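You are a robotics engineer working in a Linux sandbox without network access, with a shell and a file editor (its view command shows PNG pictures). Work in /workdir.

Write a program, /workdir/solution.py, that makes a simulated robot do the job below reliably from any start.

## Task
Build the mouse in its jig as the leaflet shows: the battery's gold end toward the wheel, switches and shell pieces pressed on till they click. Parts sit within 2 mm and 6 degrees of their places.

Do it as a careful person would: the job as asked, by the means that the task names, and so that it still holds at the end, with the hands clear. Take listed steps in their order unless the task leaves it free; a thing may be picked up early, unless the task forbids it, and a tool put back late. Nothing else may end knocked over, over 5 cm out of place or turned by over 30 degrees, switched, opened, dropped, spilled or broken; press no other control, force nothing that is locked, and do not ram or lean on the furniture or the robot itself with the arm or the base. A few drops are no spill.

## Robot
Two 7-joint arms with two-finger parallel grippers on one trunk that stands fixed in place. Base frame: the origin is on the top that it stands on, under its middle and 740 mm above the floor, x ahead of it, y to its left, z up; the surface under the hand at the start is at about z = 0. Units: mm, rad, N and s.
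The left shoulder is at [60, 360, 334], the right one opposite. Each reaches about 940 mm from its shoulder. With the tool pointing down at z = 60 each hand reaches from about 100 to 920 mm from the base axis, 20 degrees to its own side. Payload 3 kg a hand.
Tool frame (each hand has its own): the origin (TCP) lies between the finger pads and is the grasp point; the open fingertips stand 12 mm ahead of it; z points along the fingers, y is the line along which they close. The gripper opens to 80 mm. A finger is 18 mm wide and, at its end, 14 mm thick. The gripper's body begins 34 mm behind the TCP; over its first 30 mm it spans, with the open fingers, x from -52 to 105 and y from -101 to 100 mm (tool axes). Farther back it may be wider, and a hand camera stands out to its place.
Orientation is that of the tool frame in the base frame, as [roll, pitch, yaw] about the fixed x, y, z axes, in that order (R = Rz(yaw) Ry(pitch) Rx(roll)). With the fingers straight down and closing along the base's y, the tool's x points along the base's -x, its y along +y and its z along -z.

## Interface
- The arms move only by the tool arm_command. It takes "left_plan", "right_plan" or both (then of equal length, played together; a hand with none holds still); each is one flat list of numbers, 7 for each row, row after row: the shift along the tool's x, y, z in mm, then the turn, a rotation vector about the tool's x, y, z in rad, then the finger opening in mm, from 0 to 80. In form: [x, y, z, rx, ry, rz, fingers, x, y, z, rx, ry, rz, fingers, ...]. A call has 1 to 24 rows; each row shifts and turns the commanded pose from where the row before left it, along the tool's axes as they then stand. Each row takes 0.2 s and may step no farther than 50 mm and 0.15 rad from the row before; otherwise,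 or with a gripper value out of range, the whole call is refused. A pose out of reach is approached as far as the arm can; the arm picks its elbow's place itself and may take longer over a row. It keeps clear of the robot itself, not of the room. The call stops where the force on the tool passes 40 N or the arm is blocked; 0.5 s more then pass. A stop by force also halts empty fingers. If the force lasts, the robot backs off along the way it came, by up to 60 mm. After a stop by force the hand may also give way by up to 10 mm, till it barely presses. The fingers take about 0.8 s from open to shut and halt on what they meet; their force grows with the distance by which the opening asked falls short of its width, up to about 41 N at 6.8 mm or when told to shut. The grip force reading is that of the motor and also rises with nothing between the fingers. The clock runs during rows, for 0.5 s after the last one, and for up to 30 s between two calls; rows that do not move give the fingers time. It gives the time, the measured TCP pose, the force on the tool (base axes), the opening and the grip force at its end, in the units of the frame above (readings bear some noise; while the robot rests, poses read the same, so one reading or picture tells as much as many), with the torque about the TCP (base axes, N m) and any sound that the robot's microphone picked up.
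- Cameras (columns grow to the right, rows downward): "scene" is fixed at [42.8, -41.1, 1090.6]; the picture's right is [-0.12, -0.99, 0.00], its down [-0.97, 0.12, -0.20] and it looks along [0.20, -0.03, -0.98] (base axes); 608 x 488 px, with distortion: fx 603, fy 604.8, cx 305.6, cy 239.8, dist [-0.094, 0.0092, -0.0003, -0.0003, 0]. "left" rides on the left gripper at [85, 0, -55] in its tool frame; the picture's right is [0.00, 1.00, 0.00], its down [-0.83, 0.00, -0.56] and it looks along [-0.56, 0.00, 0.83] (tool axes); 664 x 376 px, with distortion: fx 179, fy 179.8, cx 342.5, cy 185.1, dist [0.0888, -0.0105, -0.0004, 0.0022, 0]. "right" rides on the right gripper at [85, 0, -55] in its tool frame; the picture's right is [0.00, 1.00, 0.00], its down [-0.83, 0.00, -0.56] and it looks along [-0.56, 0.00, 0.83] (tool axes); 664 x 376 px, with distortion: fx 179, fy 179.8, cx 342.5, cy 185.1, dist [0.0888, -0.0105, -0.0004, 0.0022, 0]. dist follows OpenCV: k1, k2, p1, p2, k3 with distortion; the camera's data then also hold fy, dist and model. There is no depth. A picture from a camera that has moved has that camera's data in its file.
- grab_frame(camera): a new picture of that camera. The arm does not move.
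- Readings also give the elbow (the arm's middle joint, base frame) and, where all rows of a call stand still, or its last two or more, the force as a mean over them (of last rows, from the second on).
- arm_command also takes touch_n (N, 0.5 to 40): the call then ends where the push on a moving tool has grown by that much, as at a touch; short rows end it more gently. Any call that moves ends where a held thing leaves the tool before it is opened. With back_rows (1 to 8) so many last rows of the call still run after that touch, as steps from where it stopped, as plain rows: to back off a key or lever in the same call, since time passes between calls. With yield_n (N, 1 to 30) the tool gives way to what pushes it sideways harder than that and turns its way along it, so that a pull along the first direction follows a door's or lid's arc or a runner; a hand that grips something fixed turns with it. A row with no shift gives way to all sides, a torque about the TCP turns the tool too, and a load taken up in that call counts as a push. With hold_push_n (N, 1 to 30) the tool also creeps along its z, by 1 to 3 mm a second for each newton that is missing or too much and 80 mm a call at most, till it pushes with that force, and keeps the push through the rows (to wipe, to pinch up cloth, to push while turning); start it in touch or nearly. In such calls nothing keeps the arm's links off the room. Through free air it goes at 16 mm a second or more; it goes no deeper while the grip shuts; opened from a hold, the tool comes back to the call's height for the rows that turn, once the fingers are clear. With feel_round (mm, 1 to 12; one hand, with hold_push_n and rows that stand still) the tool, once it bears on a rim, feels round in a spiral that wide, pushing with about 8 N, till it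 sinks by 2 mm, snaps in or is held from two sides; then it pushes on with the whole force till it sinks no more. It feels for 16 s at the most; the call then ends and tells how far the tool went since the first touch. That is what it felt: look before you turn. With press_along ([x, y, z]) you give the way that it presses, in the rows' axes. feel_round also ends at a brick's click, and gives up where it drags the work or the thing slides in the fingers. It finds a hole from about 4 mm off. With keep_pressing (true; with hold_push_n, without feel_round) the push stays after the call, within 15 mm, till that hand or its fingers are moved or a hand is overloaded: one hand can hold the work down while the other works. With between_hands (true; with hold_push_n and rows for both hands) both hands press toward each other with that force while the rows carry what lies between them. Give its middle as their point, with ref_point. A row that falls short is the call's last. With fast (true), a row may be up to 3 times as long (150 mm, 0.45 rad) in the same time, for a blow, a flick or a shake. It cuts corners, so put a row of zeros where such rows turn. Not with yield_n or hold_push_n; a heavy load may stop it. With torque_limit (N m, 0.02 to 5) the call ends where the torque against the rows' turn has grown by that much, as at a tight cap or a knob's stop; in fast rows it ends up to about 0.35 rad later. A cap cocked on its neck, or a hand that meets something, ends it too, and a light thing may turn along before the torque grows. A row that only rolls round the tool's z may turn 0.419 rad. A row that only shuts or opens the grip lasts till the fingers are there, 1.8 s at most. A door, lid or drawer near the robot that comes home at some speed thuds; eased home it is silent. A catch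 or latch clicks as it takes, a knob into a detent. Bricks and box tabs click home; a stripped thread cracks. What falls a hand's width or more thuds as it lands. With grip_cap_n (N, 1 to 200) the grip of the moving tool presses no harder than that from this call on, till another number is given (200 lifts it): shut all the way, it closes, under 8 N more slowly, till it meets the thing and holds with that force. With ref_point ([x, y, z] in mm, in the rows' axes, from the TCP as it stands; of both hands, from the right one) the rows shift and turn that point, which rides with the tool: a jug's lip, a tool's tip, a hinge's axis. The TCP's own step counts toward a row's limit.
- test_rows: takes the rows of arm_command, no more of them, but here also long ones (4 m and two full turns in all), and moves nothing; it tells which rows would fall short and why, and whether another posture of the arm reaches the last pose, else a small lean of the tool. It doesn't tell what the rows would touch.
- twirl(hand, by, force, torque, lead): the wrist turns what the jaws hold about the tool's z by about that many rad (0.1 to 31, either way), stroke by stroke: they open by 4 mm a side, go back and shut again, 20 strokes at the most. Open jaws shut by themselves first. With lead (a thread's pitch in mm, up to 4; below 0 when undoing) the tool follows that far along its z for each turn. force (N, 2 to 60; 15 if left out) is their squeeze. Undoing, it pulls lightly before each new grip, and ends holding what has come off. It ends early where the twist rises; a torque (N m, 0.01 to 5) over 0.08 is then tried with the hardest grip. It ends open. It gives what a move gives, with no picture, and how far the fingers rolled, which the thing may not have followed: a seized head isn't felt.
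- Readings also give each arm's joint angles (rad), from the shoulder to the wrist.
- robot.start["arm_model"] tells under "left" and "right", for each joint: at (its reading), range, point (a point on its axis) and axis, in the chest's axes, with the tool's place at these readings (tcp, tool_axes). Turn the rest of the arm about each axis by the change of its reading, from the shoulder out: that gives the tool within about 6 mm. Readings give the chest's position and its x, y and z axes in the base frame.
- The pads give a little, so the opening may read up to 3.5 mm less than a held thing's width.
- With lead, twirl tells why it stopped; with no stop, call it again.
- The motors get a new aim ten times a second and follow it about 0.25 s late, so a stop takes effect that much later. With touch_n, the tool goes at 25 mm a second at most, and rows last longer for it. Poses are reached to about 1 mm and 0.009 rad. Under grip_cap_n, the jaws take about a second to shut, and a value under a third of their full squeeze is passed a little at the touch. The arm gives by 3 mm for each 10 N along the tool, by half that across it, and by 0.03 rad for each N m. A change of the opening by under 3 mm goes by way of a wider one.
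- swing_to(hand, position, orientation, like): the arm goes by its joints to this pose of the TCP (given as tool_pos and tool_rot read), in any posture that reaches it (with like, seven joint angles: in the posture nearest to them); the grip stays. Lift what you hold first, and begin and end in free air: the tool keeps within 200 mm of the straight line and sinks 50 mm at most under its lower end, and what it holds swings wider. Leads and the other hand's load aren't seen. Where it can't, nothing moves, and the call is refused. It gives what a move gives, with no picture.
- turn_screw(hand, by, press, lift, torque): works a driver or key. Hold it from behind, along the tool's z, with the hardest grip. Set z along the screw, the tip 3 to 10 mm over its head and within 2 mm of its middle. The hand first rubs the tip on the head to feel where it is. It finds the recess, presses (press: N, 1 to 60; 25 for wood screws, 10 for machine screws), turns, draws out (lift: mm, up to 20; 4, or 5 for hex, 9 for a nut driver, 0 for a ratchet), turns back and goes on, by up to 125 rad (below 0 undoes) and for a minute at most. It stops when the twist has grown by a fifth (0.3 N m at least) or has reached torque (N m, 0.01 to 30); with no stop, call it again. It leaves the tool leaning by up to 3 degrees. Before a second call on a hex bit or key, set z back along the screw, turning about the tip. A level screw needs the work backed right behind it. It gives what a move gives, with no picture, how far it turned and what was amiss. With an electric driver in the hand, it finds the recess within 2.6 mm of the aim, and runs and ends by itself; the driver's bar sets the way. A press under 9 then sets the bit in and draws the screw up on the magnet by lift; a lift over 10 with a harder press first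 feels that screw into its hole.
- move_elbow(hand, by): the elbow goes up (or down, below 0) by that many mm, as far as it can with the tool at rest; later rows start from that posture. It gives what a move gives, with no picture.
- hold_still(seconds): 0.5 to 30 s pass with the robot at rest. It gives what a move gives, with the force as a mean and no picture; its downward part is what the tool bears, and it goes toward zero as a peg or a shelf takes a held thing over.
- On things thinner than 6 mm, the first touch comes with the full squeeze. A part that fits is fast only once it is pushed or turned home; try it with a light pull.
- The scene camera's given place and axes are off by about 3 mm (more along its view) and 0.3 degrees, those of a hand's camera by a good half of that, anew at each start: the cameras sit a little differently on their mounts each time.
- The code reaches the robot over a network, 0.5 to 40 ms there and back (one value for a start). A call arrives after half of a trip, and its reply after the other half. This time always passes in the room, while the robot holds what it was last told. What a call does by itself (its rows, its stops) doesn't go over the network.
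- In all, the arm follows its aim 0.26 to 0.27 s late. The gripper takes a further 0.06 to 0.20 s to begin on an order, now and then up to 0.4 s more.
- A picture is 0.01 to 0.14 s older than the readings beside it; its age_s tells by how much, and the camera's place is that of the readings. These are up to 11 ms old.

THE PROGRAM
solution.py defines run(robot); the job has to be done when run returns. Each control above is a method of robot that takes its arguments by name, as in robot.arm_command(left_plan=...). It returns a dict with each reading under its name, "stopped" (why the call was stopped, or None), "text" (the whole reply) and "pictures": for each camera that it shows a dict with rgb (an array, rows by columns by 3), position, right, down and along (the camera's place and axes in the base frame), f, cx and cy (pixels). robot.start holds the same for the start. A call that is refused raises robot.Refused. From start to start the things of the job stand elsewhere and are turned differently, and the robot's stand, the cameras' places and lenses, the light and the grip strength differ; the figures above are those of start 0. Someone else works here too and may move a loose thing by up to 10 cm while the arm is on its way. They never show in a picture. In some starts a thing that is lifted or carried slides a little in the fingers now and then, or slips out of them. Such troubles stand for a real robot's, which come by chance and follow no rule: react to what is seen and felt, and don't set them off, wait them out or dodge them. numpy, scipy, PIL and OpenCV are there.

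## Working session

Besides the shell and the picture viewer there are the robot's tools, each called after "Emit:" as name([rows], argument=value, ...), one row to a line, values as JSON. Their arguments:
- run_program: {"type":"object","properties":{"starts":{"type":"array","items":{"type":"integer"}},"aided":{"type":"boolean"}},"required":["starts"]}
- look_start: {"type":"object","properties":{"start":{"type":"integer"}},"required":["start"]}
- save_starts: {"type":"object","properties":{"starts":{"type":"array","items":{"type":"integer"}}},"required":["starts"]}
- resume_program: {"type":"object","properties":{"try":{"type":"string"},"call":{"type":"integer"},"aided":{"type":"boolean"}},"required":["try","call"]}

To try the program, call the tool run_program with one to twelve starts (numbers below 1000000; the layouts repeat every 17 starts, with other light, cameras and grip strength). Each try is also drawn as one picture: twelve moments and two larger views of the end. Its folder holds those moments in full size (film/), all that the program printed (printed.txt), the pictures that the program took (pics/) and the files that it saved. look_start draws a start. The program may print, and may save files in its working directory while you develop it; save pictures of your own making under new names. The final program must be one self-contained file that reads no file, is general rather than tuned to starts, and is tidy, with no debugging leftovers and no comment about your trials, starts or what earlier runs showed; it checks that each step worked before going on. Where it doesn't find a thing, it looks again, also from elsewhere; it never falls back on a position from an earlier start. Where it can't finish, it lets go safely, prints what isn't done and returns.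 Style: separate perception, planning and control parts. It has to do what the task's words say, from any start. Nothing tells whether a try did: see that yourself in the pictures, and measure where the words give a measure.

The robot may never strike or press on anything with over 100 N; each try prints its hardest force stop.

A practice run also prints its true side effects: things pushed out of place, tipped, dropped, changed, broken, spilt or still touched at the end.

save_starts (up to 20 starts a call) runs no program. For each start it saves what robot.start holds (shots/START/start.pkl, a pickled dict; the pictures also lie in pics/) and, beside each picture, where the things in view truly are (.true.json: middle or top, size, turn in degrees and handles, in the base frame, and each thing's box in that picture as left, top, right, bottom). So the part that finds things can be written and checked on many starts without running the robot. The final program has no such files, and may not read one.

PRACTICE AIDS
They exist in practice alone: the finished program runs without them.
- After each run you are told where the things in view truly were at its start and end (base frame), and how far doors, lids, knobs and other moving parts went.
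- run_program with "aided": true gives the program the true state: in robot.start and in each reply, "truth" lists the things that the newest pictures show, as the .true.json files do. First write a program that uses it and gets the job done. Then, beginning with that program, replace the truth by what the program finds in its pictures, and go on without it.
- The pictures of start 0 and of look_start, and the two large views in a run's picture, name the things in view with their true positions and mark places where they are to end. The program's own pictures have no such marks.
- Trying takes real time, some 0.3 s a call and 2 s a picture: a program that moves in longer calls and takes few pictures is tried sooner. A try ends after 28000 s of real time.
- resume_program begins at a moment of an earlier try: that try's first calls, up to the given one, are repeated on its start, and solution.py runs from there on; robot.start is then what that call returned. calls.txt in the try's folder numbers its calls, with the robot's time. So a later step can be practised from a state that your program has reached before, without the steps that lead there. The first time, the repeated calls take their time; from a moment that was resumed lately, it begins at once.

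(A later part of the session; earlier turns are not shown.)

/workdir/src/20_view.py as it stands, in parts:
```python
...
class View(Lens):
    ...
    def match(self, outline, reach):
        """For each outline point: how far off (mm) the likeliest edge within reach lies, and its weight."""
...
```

```bash
cd /workdir && cat src/61_scout.py src/42_grasp.py
```

```text
# =============================================================================
# CONTROL: looking for things
# =============================================================================

CLOSE = 105.0
FAR = 180.0
# The hand's heading and lean, and where the jig then lies in the tool frame.
CALIBRATION_VIEWS = ((0.3, -0.3, ((55, 100, 79), (95, 0, 79), (55, -100, 79))),
                     (-1.3, 0, ((0, 0, 79), (50, 0, 137), (20, 60, 97))),
                     (-2.8, -0.3, ((55, 100, 79), (95, 0, 79), (55, -100, 79), (20, 0, 79))))


def from_above(directions):
    return 4 * (1 - directions[:, 2])


class Scout:
    """Carries the hands' cameras about and keeps the bench up to date."""

    def __init__(self, robot, arms, bench, planner):
        self.robot, self.arms, self.bench, self.planner = robot, arms, bench, planner
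        self.last_seen = None
        self.mouse_pictures = []

    def clear_view(self):
        for arm in self.arms:
            high = raised(pose(DOWN, arm.pose[:3, 3]), 340)
            arm.move(high, shifted(high, X * min(450 - high[0, 3], 0)))
        for arm in sorted(self.arms, key=lambda arm: -arm.pose[1, 3] * np.sign(arm.kin.shoulder[1])):
            arm.park()

    def overviews(self):
        """Pictures of the whole table: from the scene camera, then from each hand held high."""
        data = self.robot.grab_frame(camera="scene")["pictures"]["scene"]
        yield Picture(data, stated_pose(data))
        for arm in self.arms:
            arm.travel(pose(turn(Y * 0.4) @ DOWN, arm.aim[:3, 3] * (0.95, 0.25, 0.75)))
            picture = arm.picture()
            arm.park()
            yield picture

    def find_board(self):
        """Finds the jig, and by its pins the true places of the hands' cameras."""
        self.clear_view()
        self.bench.set_jig(needed(next((jig for jig in map(find_jig, self.overviews()) if jig is not None), None),
                                  "the jig was not found"))
        self.bench.set_jig(needed(find_jig(self.look(self.bench.jig[:3, 3], from_above, 200)), "the jig was not found"))
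        for arm in self.arms:
            arm.other.park()
            if self.calibrate(arm) < 15:
                raise Setback("the jig's pins were not found")

    def calibrate(self, arm):
        shots, side = [], np.sign(arm.kin.shoulder[1])
        for heading, lean, places in CALIBRATION_VIEWS:
            rotation = turn(Z * side * heading) @ turn(Y * lean) @ DOWN
            tools = np.array([raised(pose(rotation, self.bench.jig[:3, 3] - rotation @ place), 85) for place in places])
            for tool in tools[self.planner.hand_clearance(tools) > 10]:
                approach = cheapest(self.planner.approaches(arm, [[tool]], [0], arm.other.balls))
                if approach:
                    arm.follow(approach)
                    shots.append(arm.shot())
        jig, sightings = arm.camera.calibrate(shots, self.bench.jig)
        self.bench.set_jig(jig)
        print('  calibrated', arm.side, sightings, pstr(jig), pstr(arm.camera.error))
        return sightings

    def look(self, target, merit, distance):
        for _ in range(4):
            approach = self.planner.viewpoint(target, distance, merit)
            try:
                if approach:
                    approach.arm.other.park()
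                    approach.arm.follow(approach)
                    return approach.arm.picture()
            except Setback as e:
                print('  !!', e, approach.postures)
                approach.arm.move(shifted(approach.arm.aim, 30 * Z))
        raise Setback("no camera can be brought there")

    def look_aside(self, target, pictures, marks=None, without=()):
        """A close picture at a clear angle to the others, from where the marks are not hidden."""
        marks = np.r_[target[:2], self.bench.level(target) + 2][None] if marks is None else marks

        def cost(directions):
            angles = np.arccos(np.clip(directions @ unit([p.pose[:3, 3] - target for p in pictures]).T, -1, 1))
            return 3 * np.square(angles - 1).sum(1) + 1.5 * self.bench.hiding(marks, directions, without)

        return self.look(target, cost, CLOSE)

    def look_twice(self, find, target):
        above = self.look(target, from_above, CLOSE)
        return [above, self.look_aside(target, [above], find.marks, [find])]

    def examine(self, place, sought=None):
        """Looks closely at a place and notes the parts that lie there."""
        pictures = [self.look(place, from_above, CLOSE)]
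        ground, kinds = GroundMap(pictures[0], self.bench), dict.fromkeys(step.kind for step in self.bench.unfitted())
        for spot in itertools.islice(iter(lambda: ground.spot_at(place), None), 3):
            find = None
            for count, any_way in ((2, False), (3, False), (3, True))[:3 if spot.weight > 35 else 1]:
                if len(pictures) < count:
                    pictures.append(self.look_aside(place, pictures))
                find = max(ground.identify(spot, pictures, kinds, sought, any_way), find if any_way else None, key=merit)
                if find and find.quality > 0.72:
                    break
            print('  examined', LOG.n, place.round(), round(spot.weight), len(pictures), any_way, find and (find.kind.name, find.centre.round(1), round(float(find.quality), 2)))
            if find is None:
                break
            find.sure = np.linalg.norm(find.centre - place) < 20
            self.bench.loose.append(find)
        return ground

    def search(self, sought, half_width, reach=np.inf):
        """Looks over the table, from where a part was last seen outward, for one kind or else for all that is missing."""
        def wanted():
            return [sought] * (not self.bench.known(sought)) if sought else self.bench.missing()

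        hunt = Hunt(self.bench, self.last_seen * (1, 1, 0), half_width, reach)
        while wanted() and len(hunt.examined) < 30:
            (promise, place), target = hunt.best_lead(wanted()), hunt.next_target()
            if target is None and (place is None or np.isfinite(reach) and promise < 0.8):
                return
            try:
                if promise > 1.2 or target is None:
                    hunt.examined.append(place)
                    hunt.add(self.examine(place, sought), place)
                else:
                    hunt.give_up(target)
                    hunt.add(GroundMap(self.look(target, from_above, FAR), self.bench), target)
            except Setback as reason:
                print('  !! search', reason)
                continue

    def survey(self):
        """Finds all the parts. The wheel comes in a stand, where it is looked at when its turn comes."""
        self.bench.loose = [Find(WHEEL, self.bench.jig @ WHEEL_STAND)]
        self.last_seen = self.bench.jig[:3, 3]
        self.search(None, 390)

    def review(self, find):
        """Measures a loose part anew, and forgets it if it is no longer there."""
        fresh = find_near(find.kind, self.look_twice(find, find.centre), find.pose, self.bench.scenery([find]),
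                          reach=(5, 5, 0), sway=(0, 0, 0.3), leeway=RESTING)
        print('  review', LOG.n, dstr(fresh.pose, find.pose, find.kind.shape.centre), round(fresh.quality, 2))
        self.forget(find)
        fresh.sure, fresh.steady = True, mismatch(find.kind, fresh.pose, find.pose) < 1.5
        fresh.misses = find.misses * fresh.steady
        if fresh.misses > 1:
            self.bench.phantoms.append(fresh)
        elif fresh.quality > (0.4 if fresh.steady else np.clip(0.8 * find.quality, 0.4, 0.6)):
            self.bench.loose.append(fresh)

    def forget(self, find):
        self.bench.loose.remove(find)
        self.last_seen = find.centre

    def locate(self, kind):
        """A loose part of this kind, seen from close by."""
        searches = [lambda: self.search(kind, 560, 120), lambda: self.search(kind, 390), lambda: self.search_mouse(kind),
                    self.doubt_all, lambda: self.search(kind, 560)]
        while not self.bench.known(kind) or not self.bench.known(kind)[-1].sure:
            if self.bench.known(kind):
                self.review(self.bench.known(kind)[-1])
            elif searches:
                searches.pop(0)()
            else:
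                raise Defeat("it was not found")
        return self.bench.known(kind)[-1]

    def doubt_all(self):
        """Forgets what may have been taken for something else."""
        self.bench.loose = [find for find in self.bench.loose if find.kind not in (LENS, WEIGHT, NOSE)]
        self.bench.phantoms = []

    def search_mouse(self, kind):
        """Looks for a part that has fallen onto the mouse: three pictures suggest where, two others must bear it out."""
        middle, things, finds = apply(self.bench.base, DECK * Z), self.bench.things(), []
        pictures = [self.look(middle, from_above, CLOSE)]
        places = [place for place in apply(self.bench.base, lattice(20, 30, 60, 0)) if has_colours(pictures[0], place + DECK * Z, kind)]
        for place, height in itertools.product(sorted(places, key=lambda place: np.linalg.norm(place - self.last_seen)), (4, 15)):
            while len(pictures) < 5:
                pictures.append(self.look_aside(middle, pictures, middle[None] + 20 * Z))
            guess = find_lying(kind, pictures[:3], place + height * Z, 14, things, True)
            find = judge(kind, views_of(pictures[3:], guess.centre, 1.3 * kind.shape.radius, things=things), guess.pose)
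            print('  in mouse', LOG.n, apply(inverse(self.bench.base), find.centre).round(), round(float(guess.quality), 2), round(float(find.quality), 2))
            if min(guess.quality, find.quality) > 0.58 and self.bench.is_possible(find):
                finds.append(replace(find, sure=True))
                if find.quality > 0.75:
                    break
        self.bench.loose += sorted(finds, key=merit)[-1:]

    def checks(self, step):
        """Finds the mouse, which has some play in the jig, and the newest part in it: from two sides, then from four."""
        part = Find(step.kind, self.bench.goal(step))
        target = (part.centre + self.bench.base[:3, 3]) / 2
        pictures = self.mouse_pictures = self.look_twice(part, target)
        for count in (2, 4):
            while len(pictures) < count:
                pictures.append(self.look_aside(target, pictures, part.marks))
            others = [(HOLDERS, self.bench.jig), (step.kind.shape, part.pose)]
            mouse = find_near(self.bench.mouse(), pictures, self.bench.base, others, reach=(3, 3, 0), sway=(0, 0, 0.031),
                              leeway=(1, 1, 0.01, 1e-4, 1e-4, 0.03), fine=True)
            self.bench.move_base(mouse.pose)
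            scene = step.kind, pictures, self.bench.goal(step), self.bench.things()
            find = find_near(*scene)
            if step.clicks:
                seated = find_near(*scene, reach=(0, 0, 0), sway=(0, 0, 0), leeway=TIGHT)
                find = seated if seated.quality > 0.8 * find.quality else find
            print('  base', LOG.n, pstr(inverse(self.bench.jig) @ mouse.pose), round(mouse.quality, 2), 'placed', dstr(inverse(mouse.pose) @ find.pose, inverse(mouse.pose) @ self.bench.goal(step), step.kind.shape.centre), round(find.quality, 2), truly(find))
            yield find

    def displaced(self):
        """The steps whose parts lie loosely in the mouse and, by the last check's pictures, are no longer in place."""
        steps = []
        for step, part in self.bench.fitted.items():
            if step.kind in (WHEEL, BATTERY, WEIGHT):
                things = self.bench.things([part])
                directions = unit([picture.pose[:3, 3] - part.centre for picture in self.mouse_pictures])
                if self.bench.hiding(part.marks, directions, [part]).min() < 0.5:
                    find = find_near(step.kind, self.mouse_pictures, part.pose, things, reach=(1, 1, 0), sway=(0, 0, 0), leeway=RESTING)
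                    print('   still', step.kind.name, round(find.quality, 2), dstr(find.pose, part.pose))
                    steps += [step] * bool(find.quality < 0.4 or np.linalg.norm(find.centre - part.centre) > 1.5)
        return steps
@dataclass
class Grasps:
    """Tool poses in a part's frame, with the part's width between the pads and a cost for each."""
    poses: np.ndarray
    widths: np.ndarray
    costs: np.ndarray

    def __getitem__(self, chosen):
        return Grasps(self.poses[chosen], self.widths[chosen], self.costs[chosen])


@functools.cache
def grasps_of(kind):
    found = []
    for point, span, cost, swing in map(astuple, kind.holds):
        axes = tool_axes(np.cross(span, np.cross(span, Z)), span)
        local = apply(inverse(pose(axes, point)), kind.shape.skin)
        reach = np.linalg.norm(span) / 2 + 1.5
        core = local[(np.hypot(local[:, 0], local[:, 2]) < max(2 + reach / 6, np.hypot(local[:, 0], local[:, 2]).min() + 1)) & (np.abs(local[:, 1]) < reach), 1]
        width, middle = np.ptp(core), (core.min() + core.max()) / 2
        local[:, 1] -= middle
        angles = np.arange(-11, 13) * np.pi / 12
        for angle, depth, aside in itertools.product(angles[np.abs(angles) <= swing], (0, 4, 8, 9.6), (0, -5.5, 5.5)):
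            offset = pose(turn(Y * angle)) @ pose(None, (-aside, 0, -depth))
            x, y, z = apply(inverse(offset), local).T
            beyond = np.abs(y) - width / 2
            if ((np.abs(x) < 9.7) & (z < TIP + 1.4) & (beyond > 0.9) & (beyond < 19)).any() or z.min() < -30:
                continue
            on_pad = (np.abs(x) < 8.5) & (z < TIP) & (z > -5) & (np.abs(beyond) < 0.8)
            patches = [np.c_[x, z][on_pad & (side * y > 0)] for side in (-1, 1)]
            if min(map(len, patches)) == 0:
                continue
            spread = max(np.sqrt(patch.var(0).sum()) for patch in patches)
            bite = min(TIP - patch[:, 1].min() for patch in patches)
            price = cost + 1.5 / (1 + spread) + 1.5 * np.exp(-bite / 2.5) + 0.04 * abs(aside)
            found += [(pose(axes, point + axes[:, 1] * middle) @ offset @ flip, width, price) for flip in spins(Z, 2)]
    return Grasps(*map(np.array, zip(*found)))


def makeshift_grasps(find, tools):
    """Centres the fingers on whatever lies between them at these poses: the poses that would hold it, widths and costs."""
    points, found = np.float32(apply(find.pose, thinned(find.kind.shape.skin, max(1, find.kind.shape.radius / 18)))).T, []
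    for batch in np.array_split(tools, 1 + len(tools) // 200):
        back = np.float32(np.linalg.inv(batch))
        x, y, z = (back[:, :3, :3] @ points + back[:, :3, 3:]).transpose(1, 0, 2)

        def span(values, chosen):
            return np.where(chosen, values, 999).min(1), np.where(chosen, values, -999).max(1)

        swept = np.minimum(9 - np.abs(x), TIP - z)
        inset = np.where(z > -6, swept, -9)
        (low, high), inner, outer = span(y, inset > 0), span(y, inset > 2), span(y, swept > -1.5)
        width, sides = high - low, [(inset > 0) & (np.abs(y - side[:, None]) < 0.7) for side in (low, high)]
        apart = [np.maximum(np.maximum(a[0] - b[1], b[0] - a[1]), 0) for a, b in ([span(v, side) for side in sides] for v in (x, z))]
        skew, wedge = np.hypot(*apart) / np.maximum(width + 4, 1), (np.ptp(outer, axis=0) - width) / 3
        bite = np.minimum(*(span(inset, np.abs(y - side[:, None]) < 0.3)[1] for side in (low, high)))
        costs = 3 * skew + 3 * wedge + 3 * np.exp(-np.maximum(bite, 0) / 2.5)
        batch = batch.copy()
        batch[:, :3, 3] += batch[:, :3, 1] * (low + high)[:, None] / 2
        fine = (inner[1] - inner[0] > 1.6) & (width < 68) & (skew < 0.5) & (wedge < 0.5) & (bite > 2.3)
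        found.append((batch[fine], width[fine], costs[fine]))
    return Grasps(*map(np.concatenate, zip(*found)))


def thinned(points, spacing):
    return points[np.unique(np.round(points / spacing), axis=0, return_index=True)[1]]


def gaps_to_boxes(x, y, z, boxes):
    """For each row of points, the least distance to any of the boxes, down to -1 inside them."""
    least = np.inf
    for middle, half in zip(np.float32(boxes.mean(1)), np.float32(np.ptp(boxes, axis=1) / 2 - 1)):
        squares = sum(np.square(np.maximum(np.abs(v - m) - h, 0)) for v, m, h in zip((x, y, z), middle, half))
        least = np.minimum(least, squares.min(1, initial=1e6))
    return np.sqrt(least) - 1


def gaps_to_points(tools, openings, points, fingers):
    """For each tool pose, how far its fingers, or else its body, stay from the points."""
    gaps, points = [np.zeros(0)], np.float32(points).T
    for first in range(0, len(tools), 32):
        batch = np.float32(np.linalg.inv(tools[first:first + 32]))
        x, y, z = (batch[:, :3, :3] @ points + batch[:, :3, 3:]).transpose(1, 0, 2)
        if fingers:
            y = np.abs(y) - np.float32(openings[first:first + 32, None] / 2)
        gaps.append(gaps_to_boxes(x, y, z, FINGER_BOXES if fingers else BODY_BOXES))
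    return np.concatenate(gaps)


def gaps_between_hands(relative, opening, other_opening):
    """For each pose of the other tool in this tool's frame, the gap between the hands' fingers and between the rest."""
    theirs = relative[:, :3, :3].transpose(0, 2, 1)
    mine = np.broadcast_to(np.eye(3), theirs.shape)
    axes = np.concatenate([mine, theirs, unit(np.cross(mine[:, :, None], theirs[:, None]).reshape(-1, 9, 3) + 1e-6)], 1)
    local = axes @ relative[:, :3, :3]
    a, b = hand_boxes(opening), hand_boxes(other_opening)
    middles = np.float32(axes @ a.mean(1).T)[..., None], np.float32(local @ b.mean(1).T + axes @ relative[:, :3, 3:])[:, :, None]
    halves = np.float32(np.abs(axes) @ np.ptp(a, axis=1).T)[..., None], np.float32(np.abs(local) @ np.ptp(b, axis=1).T)[:, :, None]
    gaps = (np.abs(middles[0] - middles[1]) - halves[0] / 2 - halves[1] / 2).max(1)
    count = 2 * len(FINGER_BOXES)
    return gaps[:, :count, :count].min((1, 2)), np.minimum(gaps[:, count:].min((1, 2)), gaps[:, :, count:].min((1, 2)))


def skins_of(things):
    return cKDTree(np.concatenate([apply(at, shape.skin) for shape, at in things]))


def crowding(finger_gaps, body_gaps):
    """The cost of passing near things; infinite where there is no room."""
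    cost = 2 * np.exp(-np.maximum(finger_gaps, 0) / 0.8) + 2 * np.exp(-np.maximum(body_gaps, 0) / 4)
    return np.where((finger_gaps > 0.4) & (body_gaps > 2), cost, np.inf)


def beside(grasp, width, others):
    """Grasps for the second hand, with the cost of coming near the first, which holds the part already."""
    costs = others.costs.copy()
    for taken in np.unique(others.widths):
        alike = others.widths == taken
        fingers, rest = gaps_between_hands(inverse(grasp) @ others.poses[alike], width + RELEASE, taken + 1.5 * RELEASE)
        costs[alike] += crowding(fingers - 0.4, rest) + 3 * ramp(rest, 12, 4) + ramp(fingers, 2.5, 1)
    return replace(others, costs=costs)


class Bench:
    """What is known to stand on the table."""

    def __init__(self, room):
        self.room = room
        self.jig = self.base = None
        self.loose = []
        self.fitted = {}
        self.phantoms = []

    def set_jig(self, jig):
        self.jig = self.base = jig
        self.room.leaflet_foot = jig @ LEAFLET_FOOT

    def goal(self, step):
        """The pose of a part at its place. What stands on the circuit board follows that board."""
        frame = self.base
        if step.place[2] > DECK + PLATE - 0.1 and STEPS[1] in self.fitted:
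            board = self.fitted[STEPS[1]].pose
            frame = pose(tool_axes(Z, board[:3, 1]), (*board[:2, 3], frame[2, 3]))
        return frame @ pose(None, step.place)

    def entry(self, step, height):
        """The pose of a part on its way in, this far above its place."""
        return shifted(self.goal(step) @ turned_about(np.eye(4), step.cant, step.foot), height * Z)

    def things(self, without=()):
        parts = [(find.kind.shape, find.pose) for find in [*self.loose, *self.fitted.values()] if find not in without]
        return [(BASE.shape, self.base), (HOLDERS, self.jig)] + parts

    def scenery(self, without=()):
        return self.things(without) + [(BOARD_RIM, self.jig)]

    def mouse(self):
        """The base with the parts in it, as one rigid thing."""
        members = [(BASE.shape, self.base)] + [(find.kind.shape, find.pose) for find in self.fitted.values()]
        solids = [(apply(inverse(self.base) @ at, shape.vertices), shape.triangles, shape.colours) for shape, at in members]
        return Kind("mouse", BASE.clarity, Shape(solids), [])

    def move_base(self, base):
        for find in self.fitted.values():
            find.pose = base @ inverse(self.base) @ find.pose
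        self.base = base

    def known(self, kind):
        return [find for find in self.loose if find.kind is kind]

    def unfitted(self):
        return [step for step in STEPS if step not in self.fitted]

    def missing(self):
        """The kinds of which fewer have been found than are still needed."""
        return [kind for kind in KINDS if sum(step.kind is kind for step in self.unfitted()) > len(self.known(kind))]

    def hiding(self, targets, directions, without=()):
        """For each direction, the share of the targets that known things hide from there."""
        rays = targets[:, None, None] + directions[:, None] * np.arange(4, 70, 2)[:, None]
        skins = skins_of(self.things(without))
        return ((skins.query(rays, distance_upper_bound=1.3)[0] < 1.3) | (self.ground_gap(rays) < 0)).any(2).mean(0)

    def is_possible(self, find):
        """Whether a part could be there: not inside another one, nor where the fingers have found nothing."""
        skins = skins_of(self.things([find]))
        touching = skins.query(apply(find.pose, find.kind.shape.skin), distance_upper_bound=1)[0] < 0.8
        return touching.mean() < 0.3 and not any(
            other.kind is find.kind and np.linalg.norm(other.centre - find.centre) < 5 for other in self.phantoms)

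    def level(self, points):
        """The height of the board or the table under the points."""
        local = apply(inverse(self.jig), points)[..., :2]
        return self.jig[2, 3] + np.where(box_distance(local, BOARD_LOW[:2], BOARD_HIGH[:2]) < 0, 0, BOARD_LOW[2])

    def free_spot(self):
        """A place on the board, handy for both arms and far from everything, the more so from what is tall."""
        spots = apply(self.jig, lattice(10, 220, 70, 0) + (0, 70, 0))
        taken = thinned(np.concatenate([apply(at, shape.skin) for shape, at in self.things()]), 4) - spots[:, None]
        room = (np.hypot(taken[..., 0], taken[..., 1]) - 3 * np.maximum(taken[..., 2] - 15, 0)).min(1)
        return spots[(np.minimum(room, 55) - 0.1 * np.linalg.norm(spots - (340, 0, 0), axis=1)).argmax()]

    def ground_gap(self, points):
        if points.size > 1e5 and len(points) > 1:
            return np.concatenate([self.ground_gap(half) for half in np.array_split(points, 2)])
        local = apply(inverse(self.jig), points)
        return np.minimum.reduce([box_distance(local, BOARD_LOW, BOARD_HIGH), local[..., 2] - BOARD_LOW[2],
                                  self.room.distance(points)])

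    def way_is_clear(self, *tools):
        """Whether the hand's body passes the room and the ground along straight ways through these poses of one attitude."""
        tools = np.concatenate([np.linspace(a, b, 2 + int(separation(a, b)[0] / 12)) for a, b in zip(tools, tools[1:])])
        near = (self.room.distance(apply_each(tools, HAND_BALLS[:, :3])) - HAND_BALLS[:, 3]).min(1) < 35
        return bool(self.ground_gap(apply(tools[0], BODY_SKIN)).min() > 1.5
                    and all(self.room.distance(apply(tool, BODY_SKIN)).min() > 3 for tool in tools[near]))

    def finger_height(self, tools, openings):
        marks = FINGER_MARKS + np.sign(FINGER_MARKS) * Y * np.reshape(openings, (-1, 1, 1)) / 2
        return self.ground_gap(apply_each(tools, marks)).min(1)

    def crowding(self, tools, openings, without=(), slack=0.0):
        """The cost of having a hand at each of these poses, which lie near one another. Fingers may brush the ground."""
        openings = np.broadcast_to(openings, len(tools))
        gaps = np.full((2, len(tools)), -1.0)
        alive = np.flatnonzero(tools[:, 2, 2] < -0.3)
        gaps[0, alive] = self.finger_height(tools[alive], openings[alive]) + 1.0
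        alive = alive[gaps[0, alive] > -slack]
        gaps[1, alive] = self.ground_gap(apply_each(tools[alive], BODY_MARKS)).min(1)
        alive = alive[gaps[1, alive] > 0]
        if len(alive):
            points = np.concatenate([apply(at, shape.skin) for shape, at in self.scenery(without)])
            points = points[(np.abs(points - tools[alive[0], :3, 3]) < 200).all(1)]
            distances = cKDTree(tools[alive, :3, 3]).query(points)[0]
            near = points[distances < openings.max() / 2 + 36]
            gaps[0, alive] = np.minimum(gaps[0, alive], gaps_to_points(tools[alive], openings[alive], near, True))
            alive = alive[gaps[0, alive] > -slack]
            far = thinned(points[distances < 160], 4)
            gaps[1, alive] = np.minimum(gaps[1, alive], gaps_to_points(tools[alive], None, far, False) - 2)
        return crowding(gaps[0] + slack, gaps[1])
```

```bash
cd /workdir && cat > t30.py <<'E'
import re,glob,collections,numpy as np
R=[]
for f in sorted(glob.glob('runs/040_*/out.txt')):
    for l in open(f):
        m=re.match(r'press (\d+) (\w) ([\d.]+) ([\d.]+) (\d+) (\w+) \[(.*?)\] \[(.*?)\] on (\d) (\d) (\d) snaps (\d+) \[\(array\(\[(.*?)\]',l)
        if m:
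            p0=np.array(m[7].split(),float);p=np.array(m[8].split(),float)
            R.append(dict(x=float(m[3]),y=float(m[4]),f=int(m[5]),mode=m[6],y0=round(p0[1]*2)/2,on=int(m[9]),mid=int(m[10]),end=int(m[11]),s=f[5:15]))
for keys in (['y'],['y0'],['y','mode'],['y','f'],['y','x'],['y','s'],['y','on']):
    d=collections.defaultdict(list)
    for r in R:d[tuple(r[k] for k in keys)].append(r['end'])
    print(keys,{k:f'{sum(v)}/{len(v)}' for k,v in sorted(d.items())})
E
python t30.py; grep -n "NOSE\b" -A14 src/15_parts.py | sed -n 1,120p
```

```text
['y'] {(54.6,): '56/61', (55.4,): '50/71'}
['y0'] {(54.0,): '2/3', (54.5,): '33/34', (55.0,): '32/43', (55.5,): '30/41', (56.0,): '9/11'}
['y', 'mode'] {(54.6, 'back'): '16/18', (54.6, 'fast'): '19/20', (54.6, 'slow'): '21/23', (55.4, 'back'): '18/27', (55.4, 'fast'): '11/19', (55.4, 'slow'): '21/25'}
['y', 'f'] {(54.6, 4): '24/26', (54.6, 7): '17/17', (54.6, 12): '15/18', (55.4, 4): '18/27', (55.4, 7): '16/24', (55.4, 12): '16/20'}
['y', 'x'] {(54.6, 0.0): '15/17', (54.6, 6.0): '23/24', (54.6, 10.5): '18/20', (55.4, 0.0): '13/20', (55.4, 6.0): '21/30', (55.4, 10.5): '16/21'}
['y', 's'] {(54.6, '040_start1'): '22/23', (54.6, '040_start2'): '17/20', (54.6, '040_start5'): '17/18', (55.4, '040_start1'): '8/21', (55.4, '040_start2'): '19/24', (55.4, '040_start5'): '23/26'}
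['y', 'on'] {(54.6, 0): '43/46', (54.6, 1): '13/15', (55.4, 0): '35/52', (55.4, 1): '15/19'}
168:NOSE = Kind("nose strip", 0.4, nose_shape(), [Hold((0, 54.1, 10), 9 * X, 0.1), Hold((0, 53, 17), 9 * X), Hold((0, 50, 23), 9 * X, 0.1)],
169-            mirrors=0.35)
170-LEFT_BUTTON, RIGHT_BUTTON = button_kind("left button", -1), button_kind("right button", 1)
171-COVER = Kind("palm cover", 0.57, cover_shape(), [Hold((0, -4, 13), 56 * X), Hold((-19, -5, 6), 6 * Y, 0.3), Hold((19, -5, 6), 6 * Y, 0.3)])
172-SHELLS = LEFT_BUTTON, RIGHT_BUTTON, COVER
173:STEMMED = KEY, NOSE, *SHELLS
174-KINDS = LENS, CIRCUIT, SWITCH, WHEEL, BATTERY, WEIGHT, *STEMMED
175-
176-
177-@dataclass(eq=False)
178-class Step:
179-    """A part's place in the mouse.
180-
181-    Its foot meets the seat's rim `lead` above the place and is safely in below `gate`; from `drop` it may be let go.
182-    `doubt` is how far to feel for the seat across and along the mouse. To spare its neighbours, it is brought
183-    down `berth` behind its place and goes in turned by `cant`, and the fingers keep a further `margin` from them.
184-    """
185-    kind: Kind
186-    place: tuple
187-    foot: tuple
--
207:         Step(NOSE, (0, 0, 0), (0, 49.4, 2.8), 9.1, 6.5, clicks=True),
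208-         Step(LEFT_BUTTON, (0, 0, 0), (-19.5, 14.5, 2.7), 11.3, 8.6, 8, clicks=True, cant=(0.09, 0, 0.02), margin=1.6),
209-         Step(RIGHT_BUTTON, (0, 0, 0), (19.5, 14.5, 2.7), 11.3, 8.6, 8, clicks=True, cant=(0.09, 0, -0.02), margin=1.6),
210-         Step(COVER, (0, 0, 0), (0, -5, 2.7), 11.3, 9, clicks=True, berth=3)]
211-
212-BOARD_LOW, BOARD_HIGH = np.array([-400, -110, -12]), np.array([400, 210, 0])
213-BOARD_RIM = Shape([block(x, y, 20, 2, -12, -0.5, BROWN) for x in range(-390, 400, 20) for y in (-109, 209)]
214-                  + [block(x, y, 2, 20, -12, -0.5, BROWN) for x in (-399, 399) for y in range(-100, 210, 20)])
215-LEAFLET_FOOT = pose(turn(Z * np.pi / 2), (0, 226, -12))
216-LEAFLET_TOP = 268.0
217-WHEEL_STAND = pose(None, (-85, 5, 14.1))
218-HOLDERS = Shape([block(x, y, width, length, 0, height, GREY) for xs, ys, width, length, height in (
219-    ((-110, 110), (75,), 7, 13, 11.1), ((-117.2, 117.2), (80.3,), 4, 4, 5.4), ((-106.4, 106.4), (112.1,), 4, 4, 5.4),
220-    ((-244, -206), (40,), 7, 9, 11.1), ((-241.1, -208.9), (-1.9,), 4, 4, 5.4), ((-161, -139), (5,), 6, 44, 8.1),
221-    ((-185, -140), (-60,), 12.1, 19, 2.7), ((78.6, 97.3), (-53, -17), 3.2, 5.8, 7), ((150,), (5,), 8, 6, 11.1),
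```

```bash
cd /workdir && cat src/15_parts.py src/17_hand.py
```

```text
# =============================================================================
# MODELS: the parts, the work board and the hand
# (mouse frame: origin on the board under the base's middle, y toward the nose, z up)
# =============================================================================

DARK, GREY, STEEL, GREEN, RED, ORANGE, TEAL, BLUE, GOLD, CREAM, CLEAR, BROWN = range(12)
RIM = 8.0
FLOOR = 2.6
DECK = 9.0
PLATE = 1.7
SOCKET_TOP = 13.9


def block(x, y, width, length, low, high, colour):
    return prism(rectangle(x, y, width, length), low, high, colour)


def squircle(angles, power):
    c, s = np.cos(angles), np.sin(angles)
    radius = (np.abs(c) ** power + np.abs(s) ** power) ** (-1 / power)
    return radius * c, radius * s


def shell(start, size, powers, slope, squareness, cut=None):
    """Rings round a piece of the mouse's dome, from y = start to its tip; with `cut`, only beyond that x."""
    skins = []
    for width, length, height in (size, size - np.sign(size) * (1.7, 2.1, 2.1)):
        way = np.linspace(0, 1, 12)[:, None] ** 1.2 * np.arccos(((cut or 1.5) * 1.01 / width) ** (powers[1] / 2))
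        share, half = np.sin(way) ** (2 / powers[0]), width * np.cos(way) ** (2 / powers[1])
        rise = height * (1 - share ** powers[2]) ** (1 / powers[3]) * (1 + slope * share)
        power = squareness[0] + (squareness[1] - squareness[0]) * share
        arc = np.arctan2((1 - (cut / half) ** power) ** (1 / power), cut / half) if cut else np.pi
        x, z = squircle(np.linspace(0, 1, 9 if cut else 17) * arc, power)
        skins.append(np.dstack([half * x, np.broadcast_to(start + length * share, x.shape), RIM + rise * z]))
    return np.concatenate([skins[0], skins[1][:, ::-1]], 1)


def shell_post(x, y, length, top, colour):
    inner, outer = x - np.sign(x) * 1.9, x + np.sign(x) * 1.9
    return prism([(inner, 2.7), (outer, 2.7), (outer, top - 4.5), (inner, top)], y - length / 2, y + length / 2, colour, 1)


def wheel_forks(x, y, low, colour):
    solids = []
    for side in (-5.6, 5.6):
        solids.append(block(x + side, y, 3.1, 10, max(low, 0), low + 13, colour))
        for end in (-1, 1):
            prong = np.array([(1.7, 13), (5, 13), (5, 17.3), (2.9, 17.3)]) * (end, 1) + (y, low)
            solids.append(prism(prong, x + side - 1.55, x + side + 1.55, colour, 0))
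    return solids


PIN_RADIUS = 3.9
PINS = np.insert([(0, 60.8), (0, -60.8), (31.6, 31.05), (-31.6, 31.05), (28.05, -36.3), (-28.05, -36.3)], 2, 5.4, 1)


def base_shape():
    angles = np.arange(56) * 2 * np.pi / 56
    x, y = squircle(angles, np.where(angles < np.pi, 3.24, 1.87))
    outer, inner = (np.c_[(28 - wall) * x, (np.where(y > 0, 57.6, 54.6) - wall) * y - 1.6] for wall in (0, 2))
    solids = [prism(inner, 0, FLOOR, DARK), tube(outer, inner, 0, RIM, DARK),
              socket(0, 10.8, 19.5, 13.4, 0.9, FLOOR, 4.5, DARK), socket(0, -24.1, 15.6, 51.4, 1.1, FLOOR, 11.5, DARK),
              socket(0, 49.4, 5.5, 3.5, 1.3, FLOOR, 11.9, DARK),
              block(0, -9.5, 6.8, 1.5, FLOOR, 2.7, STEEL), block(0, -9.5, 1.5, 6.8, FLOOR, 2.7, STEEL),
              block(0, -41.6, 4.8, 1.6, FLOOR, 2.7, STEEL),
              block(0, 1.9, 8.2, 1.1, FLOOR, 13, STEEL), block(0, -49.9, 6.1, 1.1, FLOOR, 13, STEEL)]
    for side in (-1, 1):
        solids += [socket(side * 19.5, 14.5, 4.6, 10.6, 1.5, FLOOR, SOCKET_TOP, DARK),
                   socket(side * 19, -5, 4.6, 6.6, 1.5, FLOOR, SOCKET_TOP, DARK),
                   tube(circle(side * 17, -24, 7.2), circle(side * 17, -24, 6), FLOOR, 7.1, DARK),
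                   prism(circle(side * 18, 27.6, 2.9, 12), FLOOR, DECK, DARK),
                   prism(circle(side * 18, 27.6, 1.4, 12), DECK, 12.9, DARK),
                   prism(circle(side * 11, 41.9, 2.3, 12), FLOOR, DECK, DARK),
                   block(side * 12, 12, 1.4, 9.8, FLOOR, DECK, DARK)]
    return Shape(solids)


def board_shape():
    wing = np.array([(22, 23.1), (22, 34.7), (17.1, 46)])
    solids = [prism(np.r_[wing, wing[::-1] * (-1, 1)], 0, PLATE, GREEN),
              tube(rectangle(0, 14.3, 26, 17.6), rectangle(0, 11.4, 13.1, 6.1), 0, PLATE, GREEN),
              socket(0, 18, 6.6, 2.6, 1.3, PLATE, 10.1, DARK)]
    for side in (-1, 1):
        solids += [socket(side * 12.1, 37, 6.8, 13.6, 1.2, PLATE, 4.1, DARK),
                   block(side * 10.5, 11.6, 4.8, 7.1, PLATE, 2.1, DARK),
                   prism(circle(side * 18, 27.6, 1.8, 12), -0.05, PLATE + 0.05, DARK)]
    return Shape(solids + wheel_forks(0, 34, PLATE, STEEL))


def button_shape(side):
    rings = shell(4.95, np.array([27.85, 51.4, 31.1]), (3.04, 3.11, 2.65, 2.61), -0.1, (3.0, 1.65), cut=5.2)
    return Shape([loft(rings * (side, 1, 1), CREAM), shell_post(side * 19.5, 14.5, 10, 31, CREAM)])


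def cover_shape():
    rings = shell(4.5, np.array([27.8, -60.6, 31.5]), (2.7, 2.13, 2.17, 2.6), 0.135, (3.17, 2.76))
    return Shape([loft(rings, TEAL)] + [shell_post(x, -5, 6, 32, TEAL) for x in (-19, 19)])


def nose_shape():
    share = np.linspace(0, 1, 7)
    bow = 55.5 + 0.4 * share - 2.7 * share ** 4
    outer, inner = np.c_[bow - 5.8 * share ** 2, RIM + 19.1 * share], np.c_[bow - 2 - 3.9 * share ** 2, RIM + 17.2 * share]
    return Shape([prism(np.r_[outer, inner[::-1]], -4.7, 4.7, DARK, 0), block(0, 49.4, 4.9, 2.9, 2.8, 21.5, DARK)])


def spins(axis, count):
    return [pose(turn(axis * 2 * np.pi * i / count)) for i in range(count)]


@dataclass
class Hold:
    """A point between the pads, the span between them, a cost, and how far from straight above the fingers may come."""
    point: tuple
    span: tuple
    cost: float = 0.0
    swing: float = np.pi


@dataclass(eq=False)
class Kind:
    """A kind of part. Its clarity is the share of its edges that usually shows in a picture."""
    name: str
    clarity: float
    shape: Shape
    holds: list
    symmetries: list = field(default_factory=lambda: [np.eye(4)])
    round_about: np.ndarray = None
    mirrors: float = 0.1
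    rests: list = field(default_factory=list)

    def colours(self):
        """The colours that make up a good share of the surface."""
        areas = np.bincount(self.shape.colours, self.shape.areas)
        return np.flatnonzero(areas > (0.35 if self.round_about is not None else 0.99) * areas.max())


def button_kind(name, side):
    holds = [Hold((side * 18.8, 14.5, 10), 10 * Y), Hold((side * 19.4, 14.5, 7.5), 10 * Y), Hold((side * 19.5, 14.5, 3.5), 10 * Y),
             Hold((side * 16, 22, 22.5), (side * 21.9, 0, -28.9), 2.5),
             Hold((side * 16, 30.5, 13), (side * -21, 51, 0), 0, 0.8), Hold((side * 17, 30.5, 13), (side * -13, 53, 0), 0.2, 0.8)]
    return Kind(name, 0.62, button_shape(side), holds, rests=[unit((side * -0.94, -0.14, -0.305))])


BASE = Kind("base", 0.3, base_shape(), [])
LENS = Kind("lens", 0.45, Shape([block(0, 0, 18, 12, 0, 3.8, CLEAR), block(0, 0, 12, 4.8, 3.8, 15, CLEAR)]),
            [Hold((0, 0, 14), 5 * Y), Hold((0, 0, 14.6), 12 * X, 0.6), Hold((0, 0, 2), 12 * Y, 0.5), Hold((0, 0, 2), 18 * X, 0.5)],
            spins(Z, 2))
CIRCUIT = Kind("circuit board", 0.4, board_shape(),
               [Hold((0, 34, 12), 14 * X), Hold((0, 34, 14), 10 * Y, 0.4), Hold((0, 29, 1), 44 * X, 0.5), Hold((0, 13, 1), 26 * X, 0.6),
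                Hold((0, 26, 1), 40 * Y, 0.5)])
SWITCH = Kind("switch", 0.55, Shape([block(0, 0, 5.9, 12.7, 0, 8.7, RED), block(0, 0, 2.7, 2, 8.7, 9.5, CREAM)]),
              [Hold((0, 0, 6.6), 13 * Y), Hold((0, 0, 6.6), 6 * X), Hold((0, 0, 2), 13 * Y, 0.2), Hold((0, 4, 4.4), 6 * X, 0.3),
               Hold((0, 0, 8.1), 13 * Y, 1.2), Hold((0, 0, 0.2), 13 * Y, 0.5), Hold((0, 4, 0.2), 6 * X, 0.5)], spins(Z, 2))
WHEEL = Kind("wheel", 0.4, Shape([prism(circle(0, 0, 11.6, 28), -3.5, 3.5, DARK, 0), prism(circle(0, 0, 8.7), -3.6, 3.6, GREY, 0),
                             prism(circle(0, 0, 1.4, 12), -7, 7, GREY, 0)]),
             [Hold((0, 0, 7.5), 7 * X), Hold((0, 0, 0), 23 * Y, 0.5)], [a @ b for a in spins(X, 12) for b in spins(Z, 2)], X, 0.45)
BATTERY = Kind("battery", 0.62, Shape([prism(circle(0, 0, 7), -24.2, 9.7, BLUE, 1), prism(circle(0, 0, 7), 9.7, 24.3, GOLD, 1),
                                 prism(circle(0, 0, 2.4, 12), 24.3, 25.8, STEEL, 1)]),
               [Hold((0, 0, 0), 14 * X), Hold((0, -13, 0), 14 * X, 0.4), Hold((0, 13, 0), 14 * X, 0.4)], spins(Y, 24), Y)
WEIGHT = Kind("weight", 0.4, Shape([prism(circle(0, 0, 5.45), -6.9, 6.9, STEEL)]),
              [Hold((0, 0, 5.4), 11 * X), Hold((0, 0, 0), 11 * X)], [a @ b for a in spins(Z, 12) for b in spins(X, 2)], Z, 0.7)
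KEY = Kind("speed key", 0.62, Shape([block(0, 0, 5.8, 2.1, 0, 25, ORANGE),
                               prism([(3, 24.3), (3, 26.4), (-13, 27.9), (-13, 25.8)], -4.5, 4.5, ORANGE, 0)]),
           [Hold((0, 0, 5), 2 * Y), Hold((0, 0, 12), 2 * Y), Hold((0, 0, 5), 6 * X, 0.3), Hold((0, -5, 26.1), 9 * X),
            Hold((0, -5, 26.1), (0, 16, -1.5), 0.4)])
NOSE = Kind("nose strip", 0.4, nose_shape(), [Hold((0, 54.1, 10), 9 * X, 0.1), Hold((0, 53, 17), 9 * X), Hold((0, 50, 23), 9 * X, 0.1)],
            mirrors=0.35)
LEFT_BUTTON, RIGHT_BUTTON = button_kind("left button", -1), button_kind("right button", 1)
COVER = Kind("palm cover", 0.57, cover_shape(), [Hold((0, -4, 13), 56 * X), Hold((-19, -5, 6), 6 * Y, 0.3), Hold((19, -5, 6), 6 * Y, 0.3)])
SHELLS = LEFT_BUTTON, RIGHT_BUTTON, COVER
STEMMED = KEY, NOSE, *SHELLS
KINDS = LENS, CIRCUIT, SWITCH, WHEEL, BATTERY, WEIGHT, *STEMMED


@dataclass(eq=False)
class Step:
    """A part's place in the mouse.

    Its foot meets the seat's rim `lead` above the place and is safely in below `gate`; from `drop` it may be let go.
    `doubt` is how far to feel for the seat across and along the mouse. To spare its neighbours, it is brought
    down `berth` behind its place and goes in turned by `cant`, and the fingers keep a further `margin` from them.
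    """
    kind: Kind
    place: tuple
    foot: tuple
    lead: float
    gate: float
    drop: float = 0.0
    clicks: bool = False
    doubt: tuple = (2, 2)
    berth: float = 0.0
    cant: tuple = (0, 0, 0)
    margin: float = 0.0


STEPS = [Step(LENS, (0, 11.2, FLOOR), (0, 0, 0), 2, 1.1, 0.5),
         Step(CIRCUIT, (0, 0, DECK), (0, 22, 0), 8.5, 2.5),
         Step(SWITCH, (-12.1, 37, DECK + PLATE), (0, 0, 0), 2.4, 1, clicks=True),
         Step(SWITCH, (12.1, 37, DECK + PLATE), (0, 0, 0), 2.4, 1, clicks=True),
         Step(WHEEL, (0, 34, DECK + 15.6), (0, 0, -6), 14, 8, doubt=(2.5, 0.5)),
         Step(BATTERY, (0, -25.1, FLOOR + 7), (0, 0, 0), 11, 7, 5.2, doubt=(0.3, 2)),
         Step(WEIGHT, (-17, -24, FLOOR + 6.6), (0, 0, -6.9), 4.8, 3.3, 2.6),
         Step(WEIGHT, (17, -24, FLOOR + 6.6), (0, 0, -6.9), 4.8, 3.3, 2.6),
         Step(KEY, (0, 18, DECK + PLATE), (0, 0, 0), 8.4, 5.5, clicks=True),
         Step(NOSE, (0, 0, 0), (0, 49.4, 2.8), 9.1, 6.5, clicks=True),
         Step(LEFT_BUTTON, (0, 0, 0), (-19.5, 14.5, 2.7), 11.3, 8.6, 8, clicks=True, cant=(0.09, 0, 0.02), margin=1.6),
         Step(RIGHT_BUTTON, (0, 0, 0), (19.5, 14.5, 2.7), 11.3, 8.6, 8, clicks=True, cant=(0.09, 0, -0.02), margin=1.6),
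         Step(COVER, (0, 0, 0), (0, -5, 2.7), 11.3, 9, clicks=True, berth=3)]

BOARD_LOW, BOARD_HIGH = np.array([-400, -110, -12]), np.array([400, 210, 0])
BOARD_RIM = Shape([block(x, y, 20, 2, -12, -0.5, BROWN) for x in range(-390, 400, 20) for y in (-109, 209)]
                  + [block(x, y, 2, 20, -12, -0.5, BROWN) for x in (-399, 399) for y in range(-100, 210, 20)])
LEAFLET_FOOT = pose(turn(Z * np.pi / 2), (0, 226, -12))
LEAFLET_TOP = 268.0
WHEEL_STAND = pose(None, (-85, 5, 14.1))
HOLDERS = Shape([block(x, y, width, length, 0, height, GREY) for xs, ys, width, length, height in (
    ((-110, 110), (75,), 7, 13, 11.1), ((-117.2, 117.2), (80.3,), 4, 4, 5.4), ((-106.4, 106.4), (112.1,), 4, 4, 5.4),
    ((-244, -206), (40,), 7, 9, 11.1), ((-241.1, -208.9), (-1.9,), 4, 4, 5.4), ((-161, -139), (5,), 6, 44, 8.1),
    ((-185, -140), (-60,), 12.1, 19, 2.7), ((78.6, 97.3), (-53, -17), 3.2, 5.8, 7), ((150,), (5,), 8, 6, 11.1),
    ((150,), (10.7,), 4, 4, 5.4), ((210,), (5,), 9, 5, 6.7)) for x in xs for y in ys]
    + wheel_forks(-85, 5, -0.3, GREY) + [prism(circle(x, y, 3.75), 0, 5.9, GREY) for x, y, _ in PINS])
TIP = 12.0
CAMERA_MOUNT = pose(tool_axes((-0.5608, 0, 0.828), -X), (85, 0, -55))
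FINGER_BOXES = np.array([((-9, 0, -6), (9, 14, TIP)), ((-10, 8, -14), (10, 20, -6)), ((-10.5, 11, -37), (10.5, 26, -14))])
BODY_BOXES = np.array([((-22, -103, -70), (22, 103, -35)), ((-32, -103, -104), (32, 103, -70)),
                       ((-52, -22, -78), (-20, 22, -37)), ((-20, -90, -158), (20, 90, -100)),
                       ((-45, -20, -230), (45, 20, -100)), ((-36, -40, -230), (36, 40, -100)),
                       ((20, -14, -90), (100, 14, -66)), ((73, -17, -75), (100, 17, -47)), ((85, -17, -88), (114, 17, -56))], float)
CAMERA_BOXES = 3


def hand_boxes(opening):
    fingers = FINGER_BOXES + Y * opening / 2
    return np.sort(np.concatenate([fingers, fingers * (1, -1, 1), BODY_BOXES]), 1)


def hand_shape(opening):
    return Shape([block(*(low + high)[:2] / 2, *(high - low)[:2], low[2], high[2], GREY)
                  for low, high in hand_boxes(opening)[:-CAMERA_BOXES]])


def box_marks(boxes, spacing):
    """Points over the faces of the boxes, at most this far apart."""
    marks = []
    for low, high in boxes:
        points = np.array(list(itertools.product(*map(np.linspace, low, high, np.ceil((high - low) / spacing).astype(int) + 1))))
        marks.append(points[box_distance(points, low, high) > -1e-6])
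    marks = np.concatenate(marks)
    return marks[np.all([box_distance(marks, *box) > -1 for box in boxes], 0)]


FINGER_MARKS = box_marks(hand_boxes(0.01)[:2 * len(FINGER_BOXES):len(FINGER_BOXES)], (18, 14, 2))
BODY_MARKS = box_marks(BODY_BOXES, (300, 70, 300))
BODY_SKIN = box_marks(BODY_BOXES, 10)
```

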